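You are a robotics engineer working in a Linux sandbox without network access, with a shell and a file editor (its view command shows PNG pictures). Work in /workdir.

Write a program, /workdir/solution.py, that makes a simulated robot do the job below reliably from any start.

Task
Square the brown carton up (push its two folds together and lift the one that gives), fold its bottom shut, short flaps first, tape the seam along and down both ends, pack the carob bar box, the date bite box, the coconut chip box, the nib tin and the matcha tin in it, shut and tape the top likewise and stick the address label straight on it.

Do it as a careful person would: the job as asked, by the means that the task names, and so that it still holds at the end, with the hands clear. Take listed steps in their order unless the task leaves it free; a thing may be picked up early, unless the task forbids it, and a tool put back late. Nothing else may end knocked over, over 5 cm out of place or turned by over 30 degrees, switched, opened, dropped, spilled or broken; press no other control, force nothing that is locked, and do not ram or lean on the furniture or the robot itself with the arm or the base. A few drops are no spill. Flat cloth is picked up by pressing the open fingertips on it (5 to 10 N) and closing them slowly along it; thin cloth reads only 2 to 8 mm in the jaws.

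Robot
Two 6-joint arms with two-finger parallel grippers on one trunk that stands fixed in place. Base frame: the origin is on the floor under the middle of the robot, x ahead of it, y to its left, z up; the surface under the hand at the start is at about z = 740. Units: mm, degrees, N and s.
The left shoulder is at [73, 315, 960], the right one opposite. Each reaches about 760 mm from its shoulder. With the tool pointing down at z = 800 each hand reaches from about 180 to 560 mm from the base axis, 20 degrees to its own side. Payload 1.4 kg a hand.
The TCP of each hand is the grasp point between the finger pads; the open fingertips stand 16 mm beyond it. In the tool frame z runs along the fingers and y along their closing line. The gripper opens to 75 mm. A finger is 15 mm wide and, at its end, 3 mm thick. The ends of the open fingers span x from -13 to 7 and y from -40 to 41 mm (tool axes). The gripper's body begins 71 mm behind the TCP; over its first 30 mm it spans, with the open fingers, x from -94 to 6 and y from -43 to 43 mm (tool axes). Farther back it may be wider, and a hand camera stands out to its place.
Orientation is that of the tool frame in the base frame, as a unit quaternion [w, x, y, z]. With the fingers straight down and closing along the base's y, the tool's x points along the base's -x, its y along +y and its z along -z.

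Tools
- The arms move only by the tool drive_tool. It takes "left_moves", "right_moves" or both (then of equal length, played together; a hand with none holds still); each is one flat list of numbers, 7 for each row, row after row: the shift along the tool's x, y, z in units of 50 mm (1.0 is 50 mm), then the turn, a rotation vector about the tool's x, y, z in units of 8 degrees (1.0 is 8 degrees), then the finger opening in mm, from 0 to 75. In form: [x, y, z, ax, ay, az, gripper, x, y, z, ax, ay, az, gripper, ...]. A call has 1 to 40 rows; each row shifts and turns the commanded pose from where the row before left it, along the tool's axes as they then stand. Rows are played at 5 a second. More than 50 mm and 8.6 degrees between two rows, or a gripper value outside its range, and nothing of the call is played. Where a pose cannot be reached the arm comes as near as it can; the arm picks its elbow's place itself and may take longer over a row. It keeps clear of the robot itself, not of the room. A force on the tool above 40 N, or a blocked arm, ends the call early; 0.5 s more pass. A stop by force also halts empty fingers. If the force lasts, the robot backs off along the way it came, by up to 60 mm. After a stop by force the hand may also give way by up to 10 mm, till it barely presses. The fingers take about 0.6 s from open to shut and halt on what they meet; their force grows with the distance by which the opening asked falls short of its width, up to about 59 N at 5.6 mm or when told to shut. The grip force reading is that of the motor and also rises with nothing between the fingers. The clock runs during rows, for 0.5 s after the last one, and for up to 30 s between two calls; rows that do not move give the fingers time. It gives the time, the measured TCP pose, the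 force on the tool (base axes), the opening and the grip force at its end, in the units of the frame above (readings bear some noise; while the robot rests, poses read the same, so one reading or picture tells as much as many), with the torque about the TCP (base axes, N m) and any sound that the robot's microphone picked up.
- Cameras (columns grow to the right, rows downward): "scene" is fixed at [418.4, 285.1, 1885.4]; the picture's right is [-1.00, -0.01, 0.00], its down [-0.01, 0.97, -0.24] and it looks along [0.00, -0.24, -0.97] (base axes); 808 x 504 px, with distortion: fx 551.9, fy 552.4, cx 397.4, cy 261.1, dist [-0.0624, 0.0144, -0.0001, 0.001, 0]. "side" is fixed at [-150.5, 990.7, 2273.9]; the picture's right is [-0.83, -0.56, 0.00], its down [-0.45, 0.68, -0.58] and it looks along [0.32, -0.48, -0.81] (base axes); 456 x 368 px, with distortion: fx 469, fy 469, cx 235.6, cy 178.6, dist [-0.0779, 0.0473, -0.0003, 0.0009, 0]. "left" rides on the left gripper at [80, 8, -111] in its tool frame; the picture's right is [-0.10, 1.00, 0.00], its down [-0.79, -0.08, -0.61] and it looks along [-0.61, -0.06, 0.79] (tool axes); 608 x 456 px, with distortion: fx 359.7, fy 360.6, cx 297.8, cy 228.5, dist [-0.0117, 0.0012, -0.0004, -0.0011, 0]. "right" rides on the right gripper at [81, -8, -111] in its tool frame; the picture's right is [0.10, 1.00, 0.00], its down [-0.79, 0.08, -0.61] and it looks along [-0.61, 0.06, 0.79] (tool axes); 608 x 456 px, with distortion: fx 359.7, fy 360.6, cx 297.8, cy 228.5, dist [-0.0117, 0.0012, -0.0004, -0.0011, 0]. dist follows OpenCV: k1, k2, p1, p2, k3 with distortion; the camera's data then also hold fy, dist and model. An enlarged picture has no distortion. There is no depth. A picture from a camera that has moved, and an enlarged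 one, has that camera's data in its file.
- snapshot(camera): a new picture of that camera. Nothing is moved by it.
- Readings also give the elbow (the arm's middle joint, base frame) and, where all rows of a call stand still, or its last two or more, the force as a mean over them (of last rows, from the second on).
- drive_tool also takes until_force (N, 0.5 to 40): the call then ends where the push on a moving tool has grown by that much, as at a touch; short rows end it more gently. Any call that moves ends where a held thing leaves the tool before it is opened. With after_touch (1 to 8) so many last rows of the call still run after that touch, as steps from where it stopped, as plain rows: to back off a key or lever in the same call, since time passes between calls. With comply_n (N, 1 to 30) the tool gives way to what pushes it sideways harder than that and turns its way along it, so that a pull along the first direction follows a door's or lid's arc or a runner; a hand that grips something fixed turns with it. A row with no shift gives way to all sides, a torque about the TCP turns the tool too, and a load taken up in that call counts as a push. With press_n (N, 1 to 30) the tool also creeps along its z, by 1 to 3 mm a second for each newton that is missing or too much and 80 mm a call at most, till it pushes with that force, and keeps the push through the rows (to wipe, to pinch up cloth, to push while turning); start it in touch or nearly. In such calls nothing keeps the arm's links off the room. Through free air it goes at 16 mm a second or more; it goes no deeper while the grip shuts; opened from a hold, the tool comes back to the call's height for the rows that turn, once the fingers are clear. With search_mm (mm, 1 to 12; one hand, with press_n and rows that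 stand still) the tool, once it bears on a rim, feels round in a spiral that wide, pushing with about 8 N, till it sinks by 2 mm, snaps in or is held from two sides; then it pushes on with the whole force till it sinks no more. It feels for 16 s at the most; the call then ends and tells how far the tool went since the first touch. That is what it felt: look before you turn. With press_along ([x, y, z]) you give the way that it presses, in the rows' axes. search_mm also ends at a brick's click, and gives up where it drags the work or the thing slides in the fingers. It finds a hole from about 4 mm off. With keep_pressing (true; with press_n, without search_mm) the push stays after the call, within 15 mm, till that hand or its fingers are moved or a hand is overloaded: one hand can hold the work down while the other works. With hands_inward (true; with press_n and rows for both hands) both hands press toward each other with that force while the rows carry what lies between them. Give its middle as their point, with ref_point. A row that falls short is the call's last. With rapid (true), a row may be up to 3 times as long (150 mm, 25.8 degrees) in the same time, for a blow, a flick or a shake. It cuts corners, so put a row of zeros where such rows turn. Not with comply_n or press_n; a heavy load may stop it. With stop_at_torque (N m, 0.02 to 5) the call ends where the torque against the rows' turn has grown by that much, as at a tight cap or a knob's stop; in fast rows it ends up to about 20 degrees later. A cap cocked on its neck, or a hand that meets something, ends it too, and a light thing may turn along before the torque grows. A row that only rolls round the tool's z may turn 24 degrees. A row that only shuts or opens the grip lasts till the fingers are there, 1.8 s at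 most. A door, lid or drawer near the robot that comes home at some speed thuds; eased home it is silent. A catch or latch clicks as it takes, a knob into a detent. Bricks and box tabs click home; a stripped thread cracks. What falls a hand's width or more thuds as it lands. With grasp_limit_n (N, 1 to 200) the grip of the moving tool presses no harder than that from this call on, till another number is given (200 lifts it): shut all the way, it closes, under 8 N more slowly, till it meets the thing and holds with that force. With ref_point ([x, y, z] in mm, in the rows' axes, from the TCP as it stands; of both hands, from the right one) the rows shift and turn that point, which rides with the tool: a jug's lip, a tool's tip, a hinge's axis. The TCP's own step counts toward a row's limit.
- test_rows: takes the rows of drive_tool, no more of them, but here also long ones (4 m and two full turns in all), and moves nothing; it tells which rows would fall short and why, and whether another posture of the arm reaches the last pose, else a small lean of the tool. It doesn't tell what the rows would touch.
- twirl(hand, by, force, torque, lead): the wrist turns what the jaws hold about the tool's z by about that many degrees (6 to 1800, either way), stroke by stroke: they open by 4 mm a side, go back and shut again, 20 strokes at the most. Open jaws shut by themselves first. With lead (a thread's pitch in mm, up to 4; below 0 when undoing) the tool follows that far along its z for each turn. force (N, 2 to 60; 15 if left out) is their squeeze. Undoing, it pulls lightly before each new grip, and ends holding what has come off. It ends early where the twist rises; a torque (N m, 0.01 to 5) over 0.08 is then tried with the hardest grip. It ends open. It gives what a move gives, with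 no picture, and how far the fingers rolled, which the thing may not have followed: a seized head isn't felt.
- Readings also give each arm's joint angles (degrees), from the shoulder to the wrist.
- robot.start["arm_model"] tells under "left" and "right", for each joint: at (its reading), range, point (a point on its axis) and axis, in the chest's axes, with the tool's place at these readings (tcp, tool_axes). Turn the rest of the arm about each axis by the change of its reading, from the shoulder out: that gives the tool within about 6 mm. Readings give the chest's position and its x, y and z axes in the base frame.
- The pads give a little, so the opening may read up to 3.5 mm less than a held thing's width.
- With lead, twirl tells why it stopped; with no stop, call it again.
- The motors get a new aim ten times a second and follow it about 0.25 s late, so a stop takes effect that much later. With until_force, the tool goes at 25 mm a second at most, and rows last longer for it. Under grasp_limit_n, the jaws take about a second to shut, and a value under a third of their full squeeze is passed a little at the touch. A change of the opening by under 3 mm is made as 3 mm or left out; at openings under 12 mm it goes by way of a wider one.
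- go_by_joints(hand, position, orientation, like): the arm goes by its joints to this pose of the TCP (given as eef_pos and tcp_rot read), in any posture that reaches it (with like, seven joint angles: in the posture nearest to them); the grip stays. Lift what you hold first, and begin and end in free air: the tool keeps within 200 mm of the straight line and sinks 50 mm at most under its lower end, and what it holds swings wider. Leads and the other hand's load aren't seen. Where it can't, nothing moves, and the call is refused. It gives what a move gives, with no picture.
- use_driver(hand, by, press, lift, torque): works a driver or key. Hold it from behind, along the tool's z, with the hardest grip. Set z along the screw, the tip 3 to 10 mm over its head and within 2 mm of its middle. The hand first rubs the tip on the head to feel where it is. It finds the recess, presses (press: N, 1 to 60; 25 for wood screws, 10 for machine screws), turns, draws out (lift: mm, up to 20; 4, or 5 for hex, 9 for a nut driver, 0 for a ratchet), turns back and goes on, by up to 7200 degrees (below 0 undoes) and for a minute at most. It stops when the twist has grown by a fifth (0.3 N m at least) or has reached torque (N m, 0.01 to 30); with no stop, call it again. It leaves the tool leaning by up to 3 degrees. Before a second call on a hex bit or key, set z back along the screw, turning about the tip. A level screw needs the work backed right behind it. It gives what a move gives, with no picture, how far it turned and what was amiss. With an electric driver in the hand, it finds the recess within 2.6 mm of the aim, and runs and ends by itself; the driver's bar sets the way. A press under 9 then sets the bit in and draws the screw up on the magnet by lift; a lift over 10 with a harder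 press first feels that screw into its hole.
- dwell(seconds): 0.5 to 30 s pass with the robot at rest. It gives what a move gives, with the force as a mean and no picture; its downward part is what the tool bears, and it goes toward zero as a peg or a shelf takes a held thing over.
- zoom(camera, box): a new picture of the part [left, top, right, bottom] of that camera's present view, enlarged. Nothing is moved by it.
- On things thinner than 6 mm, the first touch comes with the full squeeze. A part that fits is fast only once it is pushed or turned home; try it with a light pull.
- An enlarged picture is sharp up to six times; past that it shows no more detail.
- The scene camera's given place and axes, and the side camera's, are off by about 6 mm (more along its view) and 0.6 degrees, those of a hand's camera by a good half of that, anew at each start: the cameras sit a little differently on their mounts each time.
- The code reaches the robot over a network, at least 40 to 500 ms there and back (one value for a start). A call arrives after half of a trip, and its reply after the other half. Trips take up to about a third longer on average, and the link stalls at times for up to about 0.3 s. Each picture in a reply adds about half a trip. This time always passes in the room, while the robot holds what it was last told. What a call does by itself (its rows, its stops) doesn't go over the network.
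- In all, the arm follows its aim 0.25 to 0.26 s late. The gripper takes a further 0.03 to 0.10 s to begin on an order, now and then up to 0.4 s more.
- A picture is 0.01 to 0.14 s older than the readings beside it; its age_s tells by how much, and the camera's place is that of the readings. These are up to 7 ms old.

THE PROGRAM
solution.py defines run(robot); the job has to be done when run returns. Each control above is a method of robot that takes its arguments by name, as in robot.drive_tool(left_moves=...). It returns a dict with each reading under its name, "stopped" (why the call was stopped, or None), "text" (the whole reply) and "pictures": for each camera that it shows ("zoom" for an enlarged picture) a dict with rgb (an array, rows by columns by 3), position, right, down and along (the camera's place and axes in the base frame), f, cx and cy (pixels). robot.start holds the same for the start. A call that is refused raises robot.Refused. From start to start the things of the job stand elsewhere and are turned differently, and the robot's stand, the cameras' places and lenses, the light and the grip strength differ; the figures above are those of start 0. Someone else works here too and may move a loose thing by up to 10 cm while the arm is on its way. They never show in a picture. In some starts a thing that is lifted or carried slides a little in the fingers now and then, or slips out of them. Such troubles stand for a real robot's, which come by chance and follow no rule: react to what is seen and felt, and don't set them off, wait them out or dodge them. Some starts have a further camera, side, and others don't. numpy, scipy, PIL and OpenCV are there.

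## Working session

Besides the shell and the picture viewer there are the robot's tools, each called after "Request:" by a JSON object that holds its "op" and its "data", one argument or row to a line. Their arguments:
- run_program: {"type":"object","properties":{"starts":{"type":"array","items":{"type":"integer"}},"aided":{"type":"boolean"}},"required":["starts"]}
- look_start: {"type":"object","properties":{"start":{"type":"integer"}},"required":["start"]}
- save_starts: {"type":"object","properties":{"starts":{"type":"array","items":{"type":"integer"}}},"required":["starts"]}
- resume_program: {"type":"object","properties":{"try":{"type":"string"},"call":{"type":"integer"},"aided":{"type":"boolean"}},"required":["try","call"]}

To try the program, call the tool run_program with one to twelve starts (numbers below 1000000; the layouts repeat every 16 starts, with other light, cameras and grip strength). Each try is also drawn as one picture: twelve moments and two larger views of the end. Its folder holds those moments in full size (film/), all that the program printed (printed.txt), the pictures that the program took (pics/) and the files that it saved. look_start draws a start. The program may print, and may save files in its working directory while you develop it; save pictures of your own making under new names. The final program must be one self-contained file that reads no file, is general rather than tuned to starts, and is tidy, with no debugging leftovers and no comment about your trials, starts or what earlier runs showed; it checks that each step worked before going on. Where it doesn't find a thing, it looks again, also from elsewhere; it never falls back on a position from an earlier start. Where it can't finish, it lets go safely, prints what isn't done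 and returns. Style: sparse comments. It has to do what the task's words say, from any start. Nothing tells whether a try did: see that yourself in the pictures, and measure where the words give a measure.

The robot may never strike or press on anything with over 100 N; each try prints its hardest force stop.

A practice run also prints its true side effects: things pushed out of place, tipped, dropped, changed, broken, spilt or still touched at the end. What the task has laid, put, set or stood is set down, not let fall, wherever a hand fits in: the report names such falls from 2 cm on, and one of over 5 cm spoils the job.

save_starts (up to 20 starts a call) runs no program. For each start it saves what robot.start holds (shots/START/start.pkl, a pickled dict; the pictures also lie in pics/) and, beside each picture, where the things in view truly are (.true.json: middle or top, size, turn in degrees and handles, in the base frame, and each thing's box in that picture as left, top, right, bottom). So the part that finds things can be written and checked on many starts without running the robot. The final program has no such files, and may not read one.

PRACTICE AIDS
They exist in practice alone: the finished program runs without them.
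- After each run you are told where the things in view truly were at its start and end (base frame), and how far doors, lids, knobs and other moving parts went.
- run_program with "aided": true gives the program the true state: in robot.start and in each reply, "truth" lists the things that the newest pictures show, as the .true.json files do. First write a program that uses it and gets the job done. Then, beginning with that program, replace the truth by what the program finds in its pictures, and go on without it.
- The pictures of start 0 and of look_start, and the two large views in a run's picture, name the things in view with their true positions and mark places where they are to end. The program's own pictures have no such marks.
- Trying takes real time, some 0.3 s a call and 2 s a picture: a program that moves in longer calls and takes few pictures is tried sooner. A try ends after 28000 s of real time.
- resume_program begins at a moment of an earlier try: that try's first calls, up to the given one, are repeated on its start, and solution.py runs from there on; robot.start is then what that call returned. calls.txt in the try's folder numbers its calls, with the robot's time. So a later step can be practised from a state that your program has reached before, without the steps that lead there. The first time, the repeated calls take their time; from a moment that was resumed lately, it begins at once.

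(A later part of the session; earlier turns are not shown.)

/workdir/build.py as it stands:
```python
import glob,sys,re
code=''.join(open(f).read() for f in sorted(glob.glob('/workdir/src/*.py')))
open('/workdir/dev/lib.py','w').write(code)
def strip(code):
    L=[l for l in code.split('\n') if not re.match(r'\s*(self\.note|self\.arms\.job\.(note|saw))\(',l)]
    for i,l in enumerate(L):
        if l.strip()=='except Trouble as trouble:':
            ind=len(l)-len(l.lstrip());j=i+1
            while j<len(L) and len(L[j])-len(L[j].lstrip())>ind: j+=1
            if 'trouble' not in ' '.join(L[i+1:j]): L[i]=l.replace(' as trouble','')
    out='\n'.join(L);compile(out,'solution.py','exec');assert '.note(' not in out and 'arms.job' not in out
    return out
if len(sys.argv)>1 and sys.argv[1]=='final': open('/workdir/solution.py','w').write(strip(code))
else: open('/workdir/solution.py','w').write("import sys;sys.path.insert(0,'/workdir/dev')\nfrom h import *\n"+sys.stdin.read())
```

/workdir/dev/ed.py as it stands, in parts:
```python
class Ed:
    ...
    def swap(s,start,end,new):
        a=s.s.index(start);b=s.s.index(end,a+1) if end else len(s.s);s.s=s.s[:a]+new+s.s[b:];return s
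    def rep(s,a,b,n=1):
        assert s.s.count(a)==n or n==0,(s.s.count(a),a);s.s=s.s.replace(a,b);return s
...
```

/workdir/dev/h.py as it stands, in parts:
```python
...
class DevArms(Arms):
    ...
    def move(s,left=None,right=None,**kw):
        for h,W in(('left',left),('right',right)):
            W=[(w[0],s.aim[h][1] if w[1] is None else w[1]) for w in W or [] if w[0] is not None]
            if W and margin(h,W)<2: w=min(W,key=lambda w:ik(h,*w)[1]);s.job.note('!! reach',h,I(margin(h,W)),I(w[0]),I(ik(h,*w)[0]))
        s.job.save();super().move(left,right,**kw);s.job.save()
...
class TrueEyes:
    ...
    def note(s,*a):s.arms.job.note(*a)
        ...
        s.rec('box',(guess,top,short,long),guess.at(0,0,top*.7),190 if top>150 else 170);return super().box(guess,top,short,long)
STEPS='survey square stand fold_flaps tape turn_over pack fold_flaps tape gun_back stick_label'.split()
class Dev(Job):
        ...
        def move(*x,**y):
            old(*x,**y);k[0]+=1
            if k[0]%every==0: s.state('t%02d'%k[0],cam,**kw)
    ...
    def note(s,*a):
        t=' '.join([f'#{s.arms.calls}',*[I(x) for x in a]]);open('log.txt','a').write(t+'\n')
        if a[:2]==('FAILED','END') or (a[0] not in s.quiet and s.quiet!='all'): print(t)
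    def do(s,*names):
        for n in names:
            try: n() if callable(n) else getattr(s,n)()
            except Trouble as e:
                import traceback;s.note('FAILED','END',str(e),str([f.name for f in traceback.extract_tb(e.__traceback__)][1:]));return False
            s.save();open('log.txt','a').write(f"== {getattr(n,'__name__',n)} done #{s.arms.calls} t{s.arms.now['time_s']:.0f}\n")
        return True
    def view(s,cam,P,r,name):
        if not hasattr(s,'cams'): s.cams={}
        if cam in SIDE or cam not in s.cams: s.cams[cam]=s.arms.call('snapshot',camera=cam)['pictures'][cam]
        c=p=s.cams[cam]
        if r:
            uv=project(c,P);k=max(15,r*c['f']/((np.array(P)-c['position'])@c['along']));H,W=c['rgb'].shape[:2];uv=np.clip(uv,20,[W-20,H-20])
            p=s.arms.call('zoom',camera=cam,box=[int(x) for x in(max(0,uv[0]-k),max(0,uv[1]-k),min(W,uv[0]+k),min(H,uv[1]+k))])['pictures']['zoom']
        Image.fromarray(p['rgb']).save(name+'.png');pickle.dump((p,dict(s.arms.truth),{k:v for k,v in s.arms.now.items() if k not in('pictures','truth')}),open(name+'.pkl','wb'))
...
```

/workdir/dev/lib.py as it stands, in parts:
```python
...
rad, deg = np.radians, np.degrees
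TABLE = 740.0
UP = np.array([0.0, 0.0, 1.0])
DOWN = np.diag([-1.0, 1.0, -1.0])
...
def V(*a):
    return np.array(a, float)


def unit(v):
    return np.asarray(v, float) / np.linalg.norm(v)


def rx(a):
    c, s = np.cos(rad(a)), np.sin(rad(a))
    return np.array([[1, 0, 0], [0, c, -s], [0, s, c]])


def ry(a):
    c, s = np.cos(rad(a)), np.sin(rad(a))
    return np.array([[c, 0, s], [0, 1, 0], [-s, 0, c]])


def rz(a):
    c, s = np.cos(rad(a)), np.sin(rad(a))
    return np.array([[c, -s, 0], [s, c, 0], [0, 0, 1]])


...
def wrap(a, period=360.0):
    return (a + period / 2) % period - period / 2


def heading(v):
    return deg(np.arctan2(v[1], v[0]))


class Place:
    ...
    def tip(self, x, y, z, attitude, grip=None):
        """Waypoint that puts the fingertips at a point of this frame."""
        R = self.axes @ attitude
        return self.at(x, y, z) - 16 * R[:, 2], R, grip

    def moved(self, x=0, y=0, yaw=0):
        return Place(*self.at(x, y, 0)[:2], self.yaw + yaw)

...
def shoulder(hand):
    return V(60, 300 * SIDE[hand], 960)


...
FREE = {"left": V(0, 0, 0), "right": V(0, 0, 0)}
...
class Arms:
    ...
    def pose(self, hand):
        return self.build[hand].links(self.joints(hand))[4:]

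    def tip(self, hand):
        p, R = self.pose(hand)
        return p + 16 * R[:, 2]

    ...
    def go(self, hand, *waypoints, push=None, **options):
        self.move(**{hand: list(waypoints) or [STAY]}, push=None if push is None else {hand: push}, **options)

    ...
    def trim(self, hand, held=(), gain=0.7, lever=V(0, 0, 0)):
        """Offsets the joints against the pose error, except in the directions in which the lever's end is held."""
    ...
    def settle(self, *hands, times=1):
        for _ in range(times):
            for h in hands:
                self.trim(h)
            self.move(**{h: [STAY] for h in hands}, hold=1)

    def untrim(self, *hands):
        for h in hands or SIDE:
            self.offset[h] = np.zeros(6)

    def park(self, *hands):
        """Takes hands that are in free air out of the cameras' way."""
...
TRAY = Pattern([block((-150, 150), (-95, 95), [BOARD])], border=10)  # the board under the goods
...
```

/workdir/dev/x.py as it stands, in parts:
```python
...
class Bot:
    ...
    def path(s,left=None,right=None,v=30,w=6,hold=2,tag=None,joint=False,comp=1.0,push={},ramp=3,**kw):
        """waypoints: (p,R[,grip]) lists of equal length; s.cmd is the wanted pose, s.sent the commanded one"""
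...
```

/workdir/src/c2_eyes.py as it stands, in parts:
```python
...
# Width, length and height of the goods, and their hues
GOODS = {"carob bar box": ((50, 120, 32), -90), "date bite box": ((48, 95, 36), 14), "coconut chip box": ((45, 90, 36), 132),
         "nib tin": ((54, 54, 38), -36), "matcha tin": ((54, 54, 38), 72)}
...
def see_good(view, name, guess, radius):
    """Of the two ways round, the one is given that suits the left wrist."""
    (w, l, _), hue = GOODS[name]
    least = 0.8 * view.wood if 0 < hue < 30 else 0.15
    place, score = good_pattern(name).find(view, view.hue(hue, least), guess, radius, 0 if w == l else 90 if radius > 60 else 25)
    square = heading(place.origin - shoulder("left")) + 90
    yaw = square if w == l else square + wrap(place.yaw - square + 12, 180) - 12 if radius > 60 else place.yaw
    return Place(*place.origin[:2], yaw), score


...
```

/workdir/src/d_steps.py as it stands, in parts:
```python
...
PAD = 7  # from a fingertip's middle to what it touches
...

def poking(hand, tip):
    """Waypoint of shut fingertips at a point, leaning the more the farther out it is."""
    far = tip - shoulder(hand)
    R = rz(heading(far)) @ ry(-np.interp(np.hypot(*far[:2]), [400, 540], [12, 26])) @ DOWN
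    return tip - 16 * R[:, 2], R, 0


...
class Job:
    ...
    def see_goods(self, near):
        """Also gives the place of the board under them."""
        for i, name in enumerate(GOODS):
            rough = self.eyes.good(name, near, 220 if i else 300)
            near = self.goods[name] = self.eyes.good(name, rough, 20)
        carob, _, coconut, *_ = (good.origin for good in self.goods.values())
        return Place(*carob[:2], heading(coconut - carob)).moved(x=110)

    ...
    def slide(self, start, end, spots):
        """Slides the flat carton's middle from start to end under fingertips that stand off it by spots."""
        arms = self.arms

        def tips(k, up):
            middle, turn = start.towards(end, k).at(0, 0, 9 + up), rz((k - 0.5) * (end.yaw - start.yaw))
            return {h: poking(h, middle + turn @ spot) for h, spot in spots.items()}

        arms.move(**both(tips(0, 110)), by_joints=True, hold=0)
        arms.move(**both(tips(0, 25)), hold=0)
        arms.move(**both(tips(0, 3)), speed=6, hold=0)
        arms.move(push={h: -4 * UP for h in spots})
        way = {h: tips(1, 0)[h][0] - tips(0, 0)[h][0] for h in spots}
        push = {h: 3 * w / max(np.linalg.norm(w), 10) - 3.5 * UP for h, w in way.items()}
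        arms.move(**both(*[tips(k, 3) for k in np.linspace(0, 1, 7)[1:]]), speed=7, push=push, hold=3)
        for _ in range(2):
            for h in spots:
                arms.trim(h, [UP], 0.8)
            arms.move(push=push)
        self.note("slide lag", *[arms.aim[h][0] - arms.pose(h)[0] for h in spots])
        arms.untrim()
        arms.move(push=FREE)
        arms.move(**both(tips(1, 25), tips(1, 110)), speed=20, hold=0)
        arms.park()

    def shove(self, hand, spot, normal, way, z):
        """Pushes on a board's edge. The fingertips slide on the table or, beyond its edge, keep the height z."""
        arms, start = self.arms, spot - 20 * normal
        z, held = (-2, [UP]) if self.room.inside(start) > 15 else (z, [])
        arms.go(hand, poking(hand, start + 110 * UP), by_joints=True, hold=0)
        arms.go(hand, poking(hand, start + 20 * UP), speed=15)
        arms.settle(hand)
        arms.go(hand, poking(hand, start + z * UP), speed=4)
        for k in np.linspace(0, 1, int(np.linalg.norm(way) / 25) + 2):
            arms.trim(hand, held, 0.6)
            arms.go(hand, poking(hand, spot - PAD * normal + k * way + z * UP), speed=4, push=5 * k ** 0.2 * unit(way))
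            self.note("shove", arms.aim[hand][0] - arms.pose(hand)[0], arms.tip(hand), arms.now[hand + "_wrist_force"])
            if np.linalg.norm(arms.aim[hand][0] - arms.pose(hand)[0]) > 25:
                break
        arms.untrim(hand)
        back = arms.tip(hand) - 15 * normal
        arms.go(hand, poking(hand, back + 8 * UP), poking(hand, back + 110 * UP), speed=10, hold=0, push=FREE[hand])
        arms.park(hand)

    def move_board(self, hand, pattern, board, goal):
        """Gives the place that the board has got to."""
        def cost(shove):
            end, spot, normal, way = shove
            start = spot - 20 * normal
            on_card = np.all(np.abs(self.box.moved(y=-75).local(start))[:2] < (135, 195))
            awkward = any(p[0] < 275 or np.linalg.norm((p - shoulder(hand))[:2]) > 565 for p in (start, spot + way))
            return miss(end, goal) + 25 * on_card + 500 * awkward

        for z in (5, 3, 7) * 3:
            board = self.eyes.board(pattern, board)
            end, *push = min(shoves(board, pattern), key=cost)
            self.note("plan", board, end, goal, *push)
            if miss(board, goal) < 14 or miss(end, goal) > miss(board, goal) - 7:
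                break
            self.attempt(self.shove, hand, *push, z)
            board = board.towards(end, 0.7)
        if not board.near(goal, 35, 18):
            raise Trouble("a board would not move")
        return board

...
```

```bash
cd /workdir; cat dev/ed.py; python - <<'E'
import sys; sys.path.insert(0,'dev')
from ed import Ed
with Ed('src/d_steps.py') as e:
    e.swap('    def shove(self','        arms.untrim(hand)\n        back','''    def shove(self, hand, spot, normal, way, z):
        """Pushes on a board's edge, with the fingertips z above the table."""
        arms, start = self.arms, spot - 20 * normal
        arms.go(hand, poking(hand, start + 110 * UP), by_joints=True, hold=0)
        arms.go(hand, poking(hand, start + 20 * UP), speed=15)
        arms.settle(hand)
        arms.go(hand, poking(hand, start + z * UP), speed=4)
        arms.settle(hand)
        for k in (*np.linspace(0, 1, int(np.linalg.norm(way) / 25) + 2), 1, 1):
            arms.go(hand, poking(hand, spot - PAD * normal + k * way + z * UP), speed=4, push=7 * min(1, 5 * k) * unit(way))
            lag = arms.aim[hand][0] - arms.pose(hand)[0]
            self.note("shove", lag, arms.tip(hand), arms.now[hand + "_wrist_force"])
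            if np.linalg.norm(lag) > 35 or (k == 1 and lag @ unit(way) < 4):
                break
            arms.trim(hand, gain=0.45)
''')
    e.rep("for z in (5, 3, 7) * 3:","for z in (4, 3, 5) * 3:")
    e.rep('''        arms.move(push={h: -4 * UP for h in spots})
''','''        down = (4 if len(spots) > 1 else 11) * UP
        arms.move(push={h: -down for h in spots})
''')
    e.rep("- 3.5 * UP for h, w in way.items()}","- 0.88 * down for h, w in way.items()}")
with Ed('src/c2_eyes.py') as e:
    e.rep('((48, 95, 36), 14)','((48, 95, 36), 20)')
    e.rep('least = 0.8 * view.wood if 0 < hue < 30','least = 0.65 * view.wood if 0 < hue < 30')
with Ed('dev/h.py') as e:
    e.rep("gun_back stick_label'.split()","gun_back stick_label tray_back'.split()")
E
grep -n "def shove" -A 24 src/d_steps.py | tail -28
python build.py <<'E'
def run(robot):
    j=Dev(robot);j.quiet=('saw',)
    j.do('survey')
    j.view('scene',V(350,-50,740),450,'end')
E
```

```text
class Ed:
    def __init__(s,p): s.p='/workdir/'+p;s.s=open(s.p).read()
    def swap(s,start,end,new):
        a=s.s.index(start);b=s.s.index(end,a+1) if end else len(s.s);s.s=s.s[:a]+new+s.s[b:];return s
    def rep(s,a,b,n=1):
        assert s.s.count(a)==n or n==0,(s.s.count(a),a);s.s=s.s.replace(a,b);return s
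    def __enter__(s): return s
    def __exit__(s,t,*a):
        if t is None: open(s.p,'w').write(s.s)
78-            self.box, before = self.eyes.flat(self.box), self.box
79-            if learnt and self.box.near(before, 3, 1):
--
195:    def shove(self, hand, spot, normal, way, z):
196-        """Pushes on a board's edge, with the fingertips z above the table."""
197-        arms, start = self.arms, spot - 20 * normal
198-        arms.go(hand, poking(hand, start + 110 * UP), by_joints=True, hold=0)
199-        arms.go(hand, poking(hand, start + 20 * UP), speed=15)
200-        arms.settle(hand)
201-        arms.go(hand, poking(hand, start + z * UP), speed=4)
202-        arms.settle(hand)
203-        for k in (*np.linspace(0, 1, int(np.linalg.norm(way) / 25) + 2), 1, 1):
204-            arms.go(hand, poking(hand, spot - PAD * normal + k * way + z * UP), speed=4, push=7 * min(1, 5 * k) * unit(way))
205-            lag = arms.aim[hand][0] - arms.pose(hand)[0]
206-            self.note("shove", lag, arms.tip(hand), arms.now[hand + "_wrist_force"])
207-            if np.linalg.norm(lag) > 35 or (k == 1 and lag @ unit(way) < 4):
208-                break
209-            arms.trim(hand, gain=0.45)
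210-        arms.untrim(hand)
211-        back = arms.tip(hand) - 15 * normal
212-        arms.go(hand, poking(hand, back + 8 * UP), poking(hand, back + 110 * UP), speed=10, hold=0, push=FREE[hand])
213-        arms.park(hand)
214-
215-    def move_board(self, hand, pattern, board, goal):
216-        """Gives the place that the board has got to."""
217-        def cost(shove):
218-            end, spot, normal, way = shove
219-            start = spot - 20 * normal
```

Request:
{"op": "run_program", "data": {
  "starts": [11,14],
  "aided": true
}}

```text
start 11: the program ran to its end; ended at 450 s after 212 calls; force stops 0; side effects: goods board was pushed out of place; picture: runs/142_start11/film.png
truly, at the start (base frame, mm): brown carton middle [265.0, -236.0, 742.0], turned -156.0 degrees; carob bar box middle [357.0, 47.0, 764.0], turned -134.0 degrees; brown carton inside top [247.0, -195.0, 818.0], turned -156.0 degrees; date bite box middle [414.0, -9.0, 766.0], turned -134.0 degrees; coconut chip box middle [468.0, -62.0, 766.0], turned -134.0 degrees; nib tin middle [551.0, -80.0, 767.0], turned -134.0 degrees; matcha tin middle [488.0, -145.0, 767.0], turned -134.0 degrees; address label middle [206.0, -633.0, 815.0], turned -133.0 degrees; brown carton left top flap middle [331.0, -300.0, 748.0], turned to 0.0 degrees (shut 90.0, open 0.0); brown carton front top flap middle [301.0, -318.0, 742.0], turned to 0.0 degrees (shut 90.0, open 0.0); brown carton left wall middle [297.0, -222.0, 748.0], turned to 2.0 degrees (shut 90.0, open 0.0); brown carton back top flap middle [163.0, -378.0, 751.0], turned to 0.0 degrees (shut 90.0, open 0.0); brown carton back wall middle [128.0, -297.0, 751.0], turned to 178.0 degrees (shut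 90.0, open 0.0); brown carton left bottom flap middle [263.0, -144.0, 748.0], turned to 0.0 degrees (shut 90.0, open 0.0); brown carton front bottom flap middle [229.0, -155.0, 742.0], turned to 0.0 degrees (shut 90.0, open 0.0); brown carton back bottom flap middle [92.0, -215.0, 751.0], turned to 0.0 degrees (shut 90.0, open 0.0)
truly, at the end (base frame, mm): brown carton middle [265.0, -236.0, 742.0], turned -156.0 degrees; carob bar box middle [299.0, 107.0, 764.0], turned -134.0 degrees; brown carton inside top [247.0, -195.0, 818.0], turned -156.0 degrees; date bite box middle [356.0, 52.0, 766.0], turned -134.0 degrees; coconut chip box middle [447.0, 58.0, 766.0], turned -130.0 degrees; nib tin middle [494.0, -16.0, 767.0], turned -134.0 degrees; matcha tin middle [427.0, -82.0, 767.0], turned -130.0 degrees; address label middle [206.0, -633.0, 815.0], turned -133.0 degrees; brown carton back top flap middle [163.0, -378.0, 751.0], turned to 0.0 degrees (shut 90.0, open 0.0); brown carton back wall middle [128.0, -297.0, 751.0], turned to 178.0 degrees (shut 90.0, open 0.0); red tape gun middle [-7.0, -503.0, 777.0], turned -34.0 degrees; tape gun board middle [-2.0, -499.0, 744.0], turned -134.0 degrees; brown carton front top flap middle [301.0, -318.0, 742.0], turned to 0.0 degrees (shut 90.0, open 0.0); brown carton back bottom flap middle [92.0, -215.0, 751.0], turned to 0.0 degrees (shut 90.0, open 0.0); brown carton left top flap middle [331.0, -300.0, 748.0], turned to 0.0 degrees (shut 90.0, open 0.0); label feeder middle [225.0, -651.0, 777.0], turned -133.0 degrees
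truly, parts that move: brown carton left top flap turns from 90 (shut) to 0 (open) degrees: 0 at the start, 0 to 0 on the way, 0 at the end; brown carton front top flap turns from 90 (shut) to 0 (open) degrees: 0 at the start, 0 to 0 on the way, 0 at the end; brown carton left wall turns from 90 (shut) to 0 (open) degrees: 2 at the start, 2 to 2 on the way, 2 at the end; brown carton back top flap turns from 90 (shut) to 0 (open) degrees: 0 at the start, 0 to 0 on the way, 0 at the end; brown carton back wall turns from 90 (shut) to 0 (open) degrees: 178 at the start, 178 to 178 on the way, 178 at the end; brown carton left bottom flap turns from 90 (shut) to 0 (open) degrees: 0 at the start, 0 to 0 on the way, 0 at the end; brown carton front bottom flap turns from 90 (shut) to 0 (open) degrees: 0 at the start, 0 to 0 on the way, 0 at the end; brown carton back bottom flap turns from 90 (shut) to 0 (open) degrees: 0 at the start, 0 to 0 on the way, 0 at the end
,-4,1
#97 shove -16,-24,-14 374,-50,757 -5,-4,2
#98 shove -10,-18,-7 378,-38,750 -3,-4,2
#99 shove -1,-5,-4 380,-34,747 -6,-5,1
#100 shove 2,1,-3 387,-23,746 -6,-7,4
#101 shove -4,-1,-4 405,-2,747 -5,-7,3
#105 plan 374,23,-42 406,117,-32 415,147,-12 354,-88,740 1,1,0 53,91,0
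#111 shove -1,0,0 350,-93,745 -5,-4,1
#112 shove -17,-24,-14 378,-50,760 -5,-4,2
#113 shove -8,-18,-7 379,-38,752 -4,-4,1
#114 shove -4,-8,-3 386,-30,748 -5,-5,0
#115 shove -4,-6,-2 397,-14,747 -5,-6,1
#116 shove 0,1,-1 402,-4,746 -6,-7,3
#120 plan 374,23,-43 407,117,-33 415,147,-12 352,-87,740 1,1,0 55,90,0
#126 shove -1,0,-1 348,-93,745 -4,-4,1
#127 shove -16,-25,-14 375,-48,759 -6,-5,2
#128 shove -9,-16,-7 379,-39,751 -5,-5,2
#129 shove -4,-10,-3 385,-28,747 -4,-5,2
#130 shove -1,-1,-2 392,-20,746 -4,-4,2
#131 shove 1,4,-2 400,-7,746 -6,-7,4
#135 plan 373,23,-43 407,116,-32 415,147,-12 352,-88,740 1,1,0 54,90,0
#141 shove -1,-1,0 348,-92,743 -5,-4,2
#142 shove -17,-24,-14 376,-49,757 -6,-5,2
#143 shove -10,-16,-6 379,-40,750 -6,-5,1
#144 shove -1,-4,-3 381,-35,746 -6,-7,2
#145 shove 2,3,-3 388,-24,746 -6,-6,4
#146 shove 0,3,-3 402,-6,746 -5,-7,7
#150 plan 374,22,-42 406,116,-32 415,147,-12 354,-88,740 1,1,0 53,91,0
#156 shove -1,0,0 351,-94,745 -5,-3,2
#157 shove -16,-26,-14 377,-48,760 -6,-5,1
#158 shove -10,-18,-7 381,-39,752 -4,-5,0
#159 shove -5,-9,-3 386,-30,748 -4,-5,2
#160 shove -3,-6,-2 395,-14,747 -6,-5,2
#161 shove 1,0,-1 402,-3,746 -5,-5,3
#165 plan 373,23,-43 407,117,-33 415,147,-12 352,-87,740 1,1,0 55,90,0
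#171 shove -3,-1,-1 349,-91,745 -5,-5,2
#172 shove -16,-27,-14 375,-46,759 -5,-5,1
#173 shove -9,-16,-6 379,-39,751 -5,-6,1
#174 shove -4,-9,-3 384,-29,747 -5,-4,2
#175 shove -1,-1,-2 391,-19,746 -6,-6,2
#176 shove 2,5,-2 400,-7,746 -7,-8,5
#177 shove -2,0,-2 403,-3,746 -4,-5,3
#181 plan 373,23,-43 407,117,-32 415,147,-12 352,-87,740 1,1,0 54,90,0
#187 shove -1,-1,0 348,-92,743 -4,-4,1
#188 shove -15,-26,-14 373,-48,758 -6,-5,1
#189 shove -8,-17,-7 378,-38,750 -5,-5,1
#190 shove 0,-5,-4 379,-34,747 -7,-5,2
#191 shove 2,1,-3 388,-22,746 -7,-6,5
#192 shove 1,3,-3 401,-6,746 -8,-7,6
#196 plan 375,22,-42 407,117,-32 415,147,-12 355,-88,740 1,1,0 53,91,0
#202 shove -2,0,0 352,-93,745 -4,-4,1
#203 shove -15,-25,-14 377,-48,759 -4,-4,2
#204 shove -9,-17,-8 380,-39,754 -6,-5,0
#205 shove -5,-8,-3 387,-30,748 -7,-6,1
#206 shove -2,-4,-2 395,-17,747 -5,-6,2
#207 shove 1,1,-1 402,-4,746 -5,-6,3
#210 FAILED END a board would not move ['survey', 'clear_the_middle', 'move_board']

start 14: the program ran to its end; ended at 418 s after 210 calls; force stops 0; side effects: nib tin on the floor; goods board was pushed out of place; picture: runs/142_start14/film.png
truly, at the start (base frame, mm): brown carton middle [274.0, -226.0, 742.0], turned -114.0 degrees; carob bar box middle [350.0, 38.0, 764.0], turned -134.0 degrees; brown carton inside top [233.0, -208.0, 818.0], turned -114.0 degrees; date bite box middle [408.0, -18.0, 766.0], turned -134.0 degrees; coconut chip box middle [461.0, -70.0, 766.0], turned -134.0 degrees; nib tin middle [544.0, -88.0, 767.0], turned -134.0 degrees; matcha tin middle [482.0, -153.0, 767.0], turned -134.0 degrees; address label middle [230.0, -723.0, 815.0], turned -146.0 degrees; brown carton back top flap middle [294.0, -399.0, 751.0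], turned to 0.0 degrees (shut 90.0, open 0.0); brown carton back wall middle [213.0, -363.0, 751.0], turned to 178.0 degrees (shut 90.0, open 0.0); brown carton back bottom flap middle [132.0, -326.0, 751.0], turned to 0.0 degrees (shut 90.0, open 0.0); brown carton front top flap middle [355.0, -262.0, 742.0], turned to 0.0 degrees (shut 90.0, open 0.0); brown carton left top flap middle [366.0, -228.0, 748.0], turned to 0.0 degrees (shut 90.0, open 0.0); brown carton left wall middle [288.0, -194.0, 748.0], turned to 2.0 degrees (shut 90.0, open 0.0); brown carton front bottom flap middle [193.0, -190.0, 742.0], turned to 0.0 degrees (shut 90.0, open 0.0); brown carton left bottom flap middle [211.0, -159.0, 748.0], turned to 0.0 degrees (shut 90.0, open 0.0)
truly, at the end (base frame, mm): brown carton middle [274.0, -226.0, 742.0], turned -114.0 degrees; carob bar box middle [287.0, 111.0, 764.0], turned -133.0 degrees; brown carton inside top [233.0, -208.0, 818.0], turned -114.0 degrees; date bite box middle [346.0, 57.0, 766.0], turned -133.0 degrees; coconut chip box middle [398.0, 8.0, 766.0], turned -130.0 degrees; nib tin middle [746.0, 14.0, 27.0], turned 132.0 degrees; matcha tin middle [470.0, 14.0, 767.0], turned -139.0 degrees; address label middle [230.0, -723.0, 815.0], turned -146.0 degrees; brown carton back wall middle [213.0, -363.0, 751.0], turned to 178.0 degrees (shut 90.0, open 0.0); brown carton back bottom flap middle [132.0, -326.0, 751.0], turned to 0.0 degrees (shut 90.0, open 0.0); brown carton back top flap middle [294.0, -399.0, 751.0], turned to 0.0 degrees (shut 90.0, open 0.0); red tape gun middle [-30.0, -591.0, 777.0], turned -17.0 degrees; brown carton front bottom flap middle [193.0, -190.0, 742.0], turned to 0.0 degrees (shut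 90.0, open 0.0); brown carton front top flap middle [355.0, -262.0, 742.0], turned to 0.0 degrees (shut 90.0, open 0.0); brown carton left wall middle [288.0, -194.0, 748.0], turned to 2.0 degrees (shut 90.0, open 0.0); tape gun board middle [-26.0, -586.0, 744.0], turned -117.0 degrees
truly, parts that move: brown carton back top flap turns from 90 (shut) to 0 (open) degrees: 0 at the start, 0 to 0 on the way, 0 at the end; brown carton back wall turns from 90 (shut) to 0 (open) degrees: 178 at the start, 178 to 178 on the way, 178 at the end; brown carton back bottom flap turns from 90 (shut) to 0 (open) degrees: 0 at the start, 0 to 0 on the way, 0 at the end; brown carton front top flap turns from 90 (shut) to 0 (open) degrees: 0 at the start, 0 to 0 on the way, 0 at the end; brown carton left top flap turns from 90 (shut) to 0 (open) degrees: 0 at the start, 0 to 0 on the way, 0 at the end; brown carton left wall turns from 90 (shut) to 0 (open) degrees: 2 at the start, 2 to 2 on the way, 2 at the end; brown carton front bottom flap turns from 90 (shut) to 0 (open) degrees: 0 at the start, 0 to 0 on the way, 0 at the end; brown carton left bottom flap turns from 90 (shut) to 0 (open) degrees: 0 at the start, 0 to 0 on the way, 0 at the end
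,747 -10,-9,11
#91 plan 369,19,-44 394,96,-23 372,122,-12 369,-111,740 1,1,0 73,76,0
#97 shove 0,0,0 364,-116,745 -5,-4,2
#98 shove -22,-20,-14 402,-80,760 -6,-4,1
#99 shove -9,-12,-7 402,-73,752 -6,-5,2
#100 shove 2,-5,-5 405,-65,750 -7,-5,4
#101 shove -1,-3,-3 423,-53,748 -5,-4,4
#102 shove 2,4,-2 434,-44,747 -8,-7,4
#103 shove -5,-2,-3 441,-38,748 -8,-7,5
#107 plan 383,7,-44 350,89,-28 372,122,-12 465,-124,740 -1,1,0 3,105,0
#113 shove 1,2,3 469,-131,741 7,2,-1
#114 shove 1,-30,-9 469,-77,753 -6,-5,2
#115 shove -4,-19,-9 476,-68,753 -4,-4,3
#116 shove -7,-11,-6 479,-55,751 -6,-7,3
#117 shove -4,-5,-4 477,-40,748 -7,-7,3
#118 shove -2,0,-3 476,-24,747 -6,-6,3
#122 plan 352,38,-44 377,114,-23 372,122,-12 351,-93,740 1,1,0 73,76,0
#128 shove 0,1,1 346,-99,742 -4,-4,1
#129 shove -22,-19,-15 384,-63,758 -6,-6,1
#130 shove -13,-12,-7 389,-55,750 -4,-4,1
#131 shove 0,-1,-4 390,-52,747 -4,-5,3
#132 shove 5,6,-4 399,-44,747 -8,-8,6
#133 shove -5,-1,-4 424,-22,747 -8,-7,6
#137 plan 352,38,-44 377,114,-23 372,122,-12 351,-93,740 1,1,0 73,76,0
#143 shove 0,1,-1 346,-99,746 -5,-4,1
#144 shove -22,-19,-16 384,-63,761 -5,-4,2
#145 shove -13,-12,-7 389,-55,752 -6,-5,2
#146 shove -7,-10,-3 397,-43,748 -4,-4,2
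#147 shove 0,-1,-3 404,-37,748 -5,-5,4
#148 shove 3,4,-3 415,-27,748 -7,-7,4
#149 shove 1,1,-3 418,-24,748 -7,-6,6
#153 plan 352,38,-44 377,114,-23 372,122,-12 350,-93,740 1,1,0 73,76,0
#159 shove -1,1,0 346,-99,744 -5,-4,2
#160 shove -23,-19,-15 384,-62,759 -4,-5,2
#161 shove -13,-12,-7 388,-55,751 -6,-5,1
#162 shove -5,-8,-4 395,-44,749 -6,-4,1
#163 shove 0,1,-4 404,-38,748 -8,-6,3
#164 shove 4,6,-3 414,-29,747 -8,-6,6
#165 shove 0,1,-3 419,-24,747 -8,-7,6
#169 plan 352,38,-44 377,114,-23 372,122,-12 351,-93,740 1,1,0 73,76,0
#175 shove 0,0,0 346,-98,743 -6,-5,1
#176 shove -21,-20,-15 383,-62,758 -5,-4,2
#177 shove -14,-14,-6 390,-53,750 -6,-4,1
#178 shove 0,-1,-5 390,-51,747 -6,-6,4
#179 shove 5,5,-4 398,-43,747 -6,-6,6
#180 shove 7,8,-4 411,-30,747 -8,-8,6
#181 shove 2,3,-4 417,-25,747 -8,-8,9
#185 plan 354,38,-42 378,115,-22 372,122,-12 357,-92,740 1,1,0 71,78,0
#191 shove 0,2,1 352,-99,744 -4,-4,1
#192 shove -24,-20,-16 391,-61,761 -4,-5,1
#202 MISSED nib tin scene 558,48,63 0.23 err -180,32,21
#203 MISSED nib tin scene 558,48,63 0.23 err -180,32,21
#204 MISSED nib tin side 579,195,79 0.16 err -159,179,37
#208 MISSED nib tin hand 304,81,48 0.12 err -434,65,6
#208 FAILED END the nib tin was not found ['survey', 'clear_the_middle', 'see_goods', 'good', 'seek']
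```

```bash
cd /workdir; python - <<'E'
import sys; sys.path.insert(0,'dev')
from ed import Ed
with Ed('src/d_steps.py') as e:
    e.rep('def poking(hand, tip):','def poking(hand, tip, roll=0):')
    e.rep('[400, 540], [12, 26])) @ DOWN\n','[400, 540], [12, 26])) @ DOWN @ rz(roll)\n')
    e.swap('    def shove(self','    def move_board(','''    def shove(self, hand, spot, normal, way, z):
        """Pushes on a board's edge with the back of a finger, its tip z above the table."""
        arms, start, away = self.arms, spot - 20 * normal, heading(spot - shoulder(hand))
        roll = wrap(90 - heading(normal) + away * 2 / 3, 180) + away / 3

        def tip(point, up=z):
            return poking(hand, point + up * UP, roll)

        arms.go(hand, tip(start, 110), by_joints=True, hold=0)
        arms.go(hand, tip(start, 20), speed=15)
        arms.settle(hand)
        arms.go(hand, tip(start), speed=4)
        arms.settle(hand)
        arms.go(hand, tip(spot), speed=4)
        for k in (*np.linspace(0, 1, int(np.linalg.norm(way) / 16) + 2)[1:], 1, 1):
            arms.go(hand, tip(spot - 4 * normal + k * way), speed=4, hold=1, push=3 * unit(way))
            lag = arms.aim[hand][0] - arms.pose(hand)[0]
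            self.note("shove", lag, arms.tip(hand), arms.now[hand + "_wrist_force"])
            if np.linalg.norm(lag) > 35 or arms.tip(hand)[2] > TABLE + 12 or (k == 1 and lag @ unit(way) < 4):
                break
            arms.trim(hand, gain=0.4)
        back = (arms.tip(hand) - 15 * normal) * V(1, 1, 0) + TABLE * UP
        arms.untrim(hand)
        arms.go(hand, tip(back, 12), tip(back, 110), speed=10, hold=0, push=FREE[hand])
        arms.park(hand)

''')
E
grep -n "corner\|plan" runs/142_start11/log.txt | head -5; grep -n "corner\|plan" runs/142_start14/log.txt | head -5
python build.py <<'E'
def run(robot):
    j=Dev(robot);j.quiet='all'
    def go():
        home=j.tray_home;x,y=144,84
        j.tray=j.move_board("right", TRAY, home, home.moved(x=45 - x))
        j.tray=j.move_board("right", TRAY, j.tray, home.moved(-x, y, 32))
        j.see_goods(j.tray)
    j.do(go,'draw_out')
    j.view('scene',V(350,-50,740),450,'end')
E
```

```text
17:#43 corner 144 123
19:#44 plan 434,-41,-44 358,31,-44 362,27,-44 543,-145,740 -1,1,0 -76,72,0
27:#59 plan 388,5,-45 365,24,-44 362,27,-44 508,-87,740 -1,1,0 -21,21,0
33:#72 plan 372,22,-43 360,30,-44 362,27,-44 494,-67,740 -1,1,0 -13,8,0
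35:#73 plan 372,22,-43 406,115,-32 415,147,-12 350,-89,740 1,1,0 55,90,0
17:#43 corner 144 84
19:#44 plan 419,-38,-44 343,35,-44 347,30,-44 527,-142,740 -1,1,0 -76,73,0
27:#59 plan 350,33,-45 344,29,-41 347,30,-44 375,142,740 -1,-1,0 -15,-2,0
29:#60 plan 351,33,-45 378,108,-24 372,122,-12 348,-98,740 1,1,0 74,74,0
38:#76 plan 358,26,-45 385,101,-24 372,122,-12 355,-105,740 1,1,0 74,74,0
```

Request:
{"op": "resume_program", "data": {
  "try": "142_start14",
  "call": 43,
  "aided": true
}}

```text
start 14: the program ran to its end; ended at 383 s after 151 calls; force stops 0; side effects: goods board was pushed out of place; picture: runs/143_start14/film.png
truly, at the start (base frame, mm): brown carton middle [274.0, -226.0, 742.0], turned -114.0 degrees; carob bar box middle [350.0, 38.0, 764.0], turned -134.0 degrees; brown carton inside top [233.0, -208.0, 818.0], turned -114.0 degrees; date bite box middle [408.0, -18.0, 766.0], turned -134.0 degrees; coconut chip box middle [461.0, -70.0, 766.0], turned -134.0 degrees; nib tin middle [544.0, -88.0, 767.0], turned -134.0 degrees; matcha tin middle [482.0, -153.0, 767.0], turned -134.0 degrees; address label middle [230.0, -723.0, 815.0], turned -146.0 degrees; brown carton back top flap middle [294.0, -399.0, 751.0], turned to 0.0 degrees (shut 90.0, open 0.0); brown carton back wall middle [213.0, -363.0, 751.0], turned to 178.0 degrees (shut 90.0, open 0.0); brown carton back bottom flap middle [132.0, -326.0, 751.0], turned to 0.0 degrees (shut 90.0, open 0.0); brown carton front top flap middle [355.0, -262.0, 742.0], turned to 0.0 degrees (shut 90.0, open 0.0); brown carton left top flap middle [366.0, -228.0, 748.0], turned to 0.0 degrees (shut 90.0, open 0.0); brown carton left wall middle [288.0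, -194.0, 748.0], turned to 2.0 degrees (shut 90.0, open 0.0); brown carton front bottom flap middle [193.0, -190.0, 742.0], turned to 0.0 degrees (shut 90.0, open 0.0); brown carton left bottom flap middle [211.0, -159.0, 748.0], turned to 0.0 degrees (shut 90.0, open 0.0)
truly, at the end (base frame, mm): brown carton middle [274.0, -226.0, 742.0], turned -114.0 degrees; carob bar box middle [293.0, 102.0, 764.0], turned -135.0 degrees; brown carton inside top [233.0, -208.0, 818.0], turned -114.0 degrees; date bite box middle [349.0, 45.0, 766.0], turned -135.0 degrees; coconut chip box middle [402.0, -8.0, 766.0], turned -135.0 degrees; nib tin middle [484.0, -22.0, 767.0], turned -141.0 degrees; matcha tin middle [420.0, -90.0, 767.0], turned -134.0 degrees; address label middle [230.0, -723.0, 815.0], turned -146.0 degrees; brown carton back wall middle [213.0, -363.0, 751.0], turned to 178.0 degrees (shut 90.0, open 0.0); brown carton back bottom flap middle [132.0, -326.0, 751.0], turned to 0.0 degrees (shut 90.0, open 0.0); brown carton back top flap middle [294.0, -399.0, 751.0], turned to 0.0 degrees (shut 90.0, open 0.0); red tape gun middle [-30.0, -591.0, 777.0], turned -17.0 degrees; brown carton front bottom flap middle [193.0, -190.0, 742.0], turned to 0.0 degrees (shut 90.0, open 0.0); brown carton front top flap middle [355.0, -262.0, 742.0], turned to 0.0 degrees (shut 90.0, open 0.0); brown carton left wall middle [288.0, -194.0, 748.0], turned to 2.0 degrees (shut 90.0, open 0.0); tape gun board middle [-26.0, -586.0, 744.0], turned -117.0 degrees
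truly, parts that move: brown carton back top flap turns from 90 (shut) to 0 (open) degrees: 0 at the start, 0 to 0 on the way, 0 at the end; brown carton back wall turns from 90 (shut) to 0 (open) degrees: 178 at the start, 178 to 178 on the way, 178 at the end; brown carton back bottom flap turns from 90 (shut) to 0 (open) degrees: 0 at the start, 0 to 0 on the way, 0 at the end; brown carton front top flap turns from 90 (shut) to 0 (open) degrees: 0 at the start, 0 to 0 on the way, 0 at the end; brown carton left top flap turns from 90 (shut) to 0 (open) degrees: 0 at the start, 0 to 0 on the way, 0 at the end; brown carton left wall turns from 90 (shut) to 0 (open) degrees: 2 at the start, 2 to 2 on the way, 2 at the end; brown carton front bottom flap turns from 90 (shut) to 0 (open) degrees: 0 at the start, 0 to 0 on the way, 0 at the end; brown carton left bottom flap turns from 90 (shut) to 0 (open) degrees: 0 at the start, 0 to 0 on the way, 0 at the end
resumed at 44 err 3.23
#193 FAILED END a board would not move ['go', 'move_board']
```

```bash
cd /workdir; ls -t runs | head -2; cut -c1-150 runs/$(ls -t runs | head -1)/log.txt | head -90
```

```text
143_start14
142_start11
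#45 saw grey board scene 419,-38,-44 0.91 err 453,546,-17
#45 plan 419,-38,-44 343,35,-44 347,30,-44 527,-142,740 -1,1,0 -76,73,0
#52 shove -7,5,1 526,-139,743 11,0,-3
#53 shove -7,6,1 516,-129,743 11,-1,-3
#54 shove -7,6,0 505,-119,744 11,0,-4
#55 shove 7,-10,-4 479,-92,748 7,2,-1
#56 shove 4,-7,-4 471,-85,748 7,2,0
#57 shove 0,-4,-4 464,-78,748 7,2,1
#58 shove -3,-3,-4 457,-69,748 6,2,1
#62 saw grey board scene 391,-12,-44 0.88 err -4,-2,1
#62 plan 391,-12,-44 348,29,-44 347,30,-44 499,-116,740 -1,1,0 -43,42,0
#69 shove -7,7,2 499,-116,741 10,-2,-4
#70 shove -7,6,1 488,-105,742 11,-1,-4
#71 shove -5,5,0 475,-94,743 11,0,-3
#72 shove -3,4,-1 462,-82,744 9,-1,-3
#73 shove -3,4,-1 462,-82,744 10,0,-3
#74 shove -2,4,0 462,-81,744 10,-1,-4
#78 saw grey board scene 356,24,-45 0.83 err -4,-1,1
#78 plan 356,24,-45 346,31,-43 347,30,-44 503,-42,740 -1,1,0 -8,13,0
#79 saw grey board scene 356,24,-45 0.83 err -4,-1,1
#79 plan 356,24,-45 383,100,-24 372,122,-12 353,-107,740 1,1,0 74,74,0
#86 shove 6,9,0 354,-109,744 -6,-7,2
#87 shove 16,18,1 354,-108,742 -8,-10,6
#88 shove 25,28,2 355,-107,742 -11,-13,10
#92 saw grey board scene 357,24,-45 0.83 err -3,-2,1
#92 plan 357,24,-45 384,99,-24 372,122,-12 353,-107,740 1,1,0 74,74,0
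#99 shove 8,8,2 353,-108,741 -7,-6,2
#100 shove 17,18,2 354,-107,741 -10,-10,8
#101 shove 26,27,2 354,-107,741 -12,-13,11
#105 saw grey board scene 357,24,-45 0.83 err -3,-2,1
#105 plan 357,24,-45 384,99,-24 372,122,-12 353,-107,740 1,1,0 74,74,0
#112 shove 7,8,1 354,-108,744 -6,-7,3
#113 shove 17,17,2 354,-107,743 -9,-10,7
#114 shove 26,27,2 355,-106,743 -12,-14,11
#118 saw grey board scene 357,24,-45 0.83 err -3,-2,1
#118 plan 357,24,-45 384,99,-24 372,122,-12 353,-107,740 1,1,0 75,74,0
#125 shove 5,9,0 356,-109,743 -8,-7,3
#126 shove 14,19,1 356,-109,743 -9,-9,5
#127 shove 23,28,1 357,-108,743 -10,-13,10
#131 saw grey board scene 357,24,-45 0.83 err -3,-2,0
#131 plan 357,24,-45 384,100,-24 372,122,-12 354,-106,740 1,1,0 74,74,0
#138 shove 5,10,0 355,-109,743 -7,-6,3
#139 shove 15,19,0 356,-108,743 -8,-10,7
#140 shove 24,28,1 357,-107,742 -11,-14,13
#144 saw grey board scene 358,24,-45 0.83 err -4,-2,0
#144 plan 358,24,-45 385,100,-24 372,122,-12 354,-107,740 1,1,0 74,74,0
#151 shove -13,-4,-9 376,-94,754 -4,-3,2
#155 saw grey board scene 358,24,-45 0.83 err -4,-2,0
#155 plan 358,24,-45 385,100,-24 372,122,-12 354,-107,740 1,1,0 74,74,0
#162 shove 6,8,-1 355,-108,745 -7,-5,3
#163 shove 16,18,0 355,-107,744 -10,-10,7
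#164 shove 25,27,0 356,-106,743 -12,-12,11
#168 saw grey board scene 358,25,-45 0.83 err -4,-1,0
#168 plan 358,25,-45 385,100,-24 372,122,-12 354,-106,740 1,1,0 74,74,0
#175 shove 6,9,0 355,-108,743 -7,-6,2
#176 shove 15,18,0 356,-107,742 -8,-9,5
#177 shove 25,28,1 357,-106,742 -11,-14,12
#181 saw grey board scene 358,25,-45 0.83 err -4,-2,0
#181 plan 358,25,-45 384,100,-24 372,122,-12 355,-106,740 1,1,0 74,75,0
#188 shove 8,8,0 355,-106,745 -7,-6,2
#189 shove 17,17,2 355,-106,743 -9,-9,5
#190 shove 27,27,2 356,-105,743 -12,-13,10
#193 FAILED END a board would not move ['go', 'move_board']
```

```bash
cd /workdir; python - <<'E'
import sys; sys.path.insert(0,'dev')
from ed import Ed
with Ed('src/d_steps.py') as e:
    e.rep('def poking(hand, tip, roll=0):','def poking(hand, tip, lean=0, roll=0):')
    e.rep('R = rz(heading(far)) @ ry(-np.interp','R = rz(heading(far)) @ rx(lean) @ ry(-np.interp')
    e.swap('    def shove(self','    def move_board(','''    def shove(self, hand, spot, normal, way, z):
        """Pushes on a board's edge with the back of a finger, z above the table, and with as much force as it takes."""
        arms, start, away = self.arms, spot - 20 * normal, heading(spot - shoulder(hand))
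        slant, ahead, length = heading(normal) - away, unit(way), np.linalg.norm(way)

        def tip(point, up=z):
            return poking(hand, point + up * UP, 22 * np.sin(rad(slant)), wrap(90 - slant - away / 3, 180) + away / 3)

        arms.go(hand, tip(start, 110), by_joints=True, hold=0)
        arms.go(hand, tip(start, 20), speed=15)
        arms.settle(hand)
        arms.go(hand, tip(start), speed=4)
        arms.settle(hand)
        arms.go(hand, tip(spot), speed=4)
        done, force = 0, 3
        while done < length - 4 and force < 18 and arms.tip(hand)[2] < TABLE + 12:
            goal = min(done + 13, length + 3)
            arms.go(hand, tip(spot - 4 * normal + goal * ahead), speed=5, hold=1, ramp=2, push=force * ahead)
            done = (arms.tip(hand) - spot + 4 * normal) @ ahead
            force = max(0, force + 0.15 * (goal - done - 3))
            self.note("shove", goal, done, force * 10, arms.aim[hand][0] - arms.pose(hand)[0], arms.tip(hand), arms.now[hand + "_wrist_force"])
            arms.trim(hand, [ahead], 0.3)
        back = (arms.tip(hand) - 15 * normal) * V(1, 1, 0) + TABLE * UP
        arms.untrim(hand)
        arms.go(hand, tip(back, 12), tip(back, 110), speed=10, hold=0, push=FREE[hand])
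        arms.park(hand)

''')
E
python build.py <<'E'
def run(robot):
    j=Dev(robot);j.quiet='all'
    def go():
        home=j.tray_home;x,y=144,84
        j.tray=j.move_board("right", TRAY, home, home.moved(x=45 - x))
        j.tray=j.move_board("right", TRAY, j.tray, home.moved(-x, y, 32))
        j.see_goods(j.tray)
    j.do(go,'draw_out')
    j.view('scene',V(350,-50,740),450,'end')
E
```

```text
(no output)
```

Request:
{"op": "resume_program", "data": {
  "try": "142_start14",
  "call": 43,
  "aided": true
}}

```text
start 14: the program ran to its end; ended at 459 s after 207 calls; force stops 0; side effects: goods board was pushed out of place; picture: runs/144_start14/film.png
truly, at the start (base frame, mm): brown carton middle [274.0, -226.0, 742.0], turned -114.0 degrees; carob bar box middle [350.0, 38.0, 764.0], turned -134.0 degrees; brown carton inside top [233.0, -208.0, 818.0], turned -114.0 degrees; date bite box middle [408.0, -18.0, 766.0], turned -134.0 degrees; coconut chip box middle [461.0, -70.0, 766.0], turned -134.0 degrees; nib tin middle [544.0, -88.0, 767.0], turned -134.0 degrees; matcha tin middle [482.0, -153.0, 767.0], turned -134.0 degrees; address label middle [230.0, -723.0, 815.0], turned -146.0 degrees; brown carton back top flap middle [294.0, -399.0, 751.0], turned to 0.0 degrees (shut 90.0, open 0.0); brown carton back wall middle [213.0, -363.0, 751.0], turned to 178.0 degrees (shut 90.0, open 0.0); brown carton back bottom flap middle [132.0, -326.0, 751.0], turned to 0.0 degrees (shut 90.0, open 0.0); brown carton front top flap middle [355.0, -262.0, 742.0], turned to 0.0 degrees (shut 90.0, open 0.0); brown carton left top flap middle [366.0, -228.0, 748.0], turned to 0.0 degrees (shut 90.0, open 0.0); brown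 carton left wall middle [288.0, -194.0, 748.0], turned to 2.0 degrees (shut 90.0, open 0.0); brown carton front bottom flap middle [193.0, -190.0, 742.0], turned to 0.0 degrees (shut 90.0, open 0.0); brown carton left bottom flap middle [211.0, -159.0, 748.0], turned to 0.0 degrees (shut 90.0, open 0.0)
truly, at the end (base frame, mm): brown carton middle [386.0, -128.0, 742.0], turned -114.0 degrees; carob bar box middle [264.0, 145.0, 764.0], turned -104.0 degrees; brown carton inside top [345.0, -110.0, 818.0], turned -114.0 degrees; date bite box middle [342.0, 126.0, 766.0], turned -104.0 degrees; coconut chip box middle [414.0, 108.0, 766.0], turned -104.0 degrees; nib tin middle [502.0, 172.0, 767.0], turned -108.0 degrees; matcha tin middle [494.0, 119.0, 767.0], turned -109.0 degrees; address label middle [230.0, -723.0, 815.0], turned -146.0 degrees; brown carton right wall middle [311.0, -298.0, 744.0], turned to 2.0 degrees (shut 90.0, open 0.0); brown carton back bottom flap middle [244.0, -229.0, 751.0], turned to 0.0 degrees (shut 90.0, open 0.0); red tape gun middle [-30.0, -591.0, 777.0], turned -17.0 degrees; brown carton back wall middle [325.0, -265.0, 751.0], turned to 178.0 degrees (shut 90.0, open 0.0); brown carton right top flap middle [389.0, -332.0, 744.0], turned to -0.0 degrees (shut 90.0, open 0.0); tape gun board middle [-26.0, -586.0, 744.0], turned -117.0 degrees; brown carton back top flap middle [407.0, -301.0, 751.0], turned to 0.0 degrees (shut 90.0, open 0.0); carton leaflet middle [476.0, -540.0, 873.0], turned -141.0 degrees
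truly, parts that move: brown carton back top flap turns from 90 (shut) to 0 (open) degrees: 0 at the start, 0 to 0 on the way, 0 at the end; brown carton back wall turns from 90 (shut) to 0 (open) degrees: 178 at the start, 178 to 178 on the way, 178 at the end; brown carton back bottom flap turns from 90 (shut) to 0 (open) degrees: 0 at the start, 0 to 0 on the way, 0 at the end; brown carton front top flap turns from 90 (shut) to 0 (open) degrees: 0 at the start, 0 to 0 on the way, 0 at the end; brown carton left top flap turns from 90 (shut) to 0 (open) degrees: 0 at the start, 0 to 0 on the way, 0 at the end; brown carton left wall turns from 90 (shut) to 0 (open) degrees: 2 at the start, 2 to 2 on the way, 2 at the end; brown carton front bottom flap turns from 90 (shut) to 0 (open) degrees: 0 at the start, 0 to 0 on the way, 0 at the end; brown carton left bottom flap turns from 90 (shut) to 0 (open) degrees: 0 at the start, 0 to 0 on the way, 0 at the end
resumed at 45 err 0.0
```

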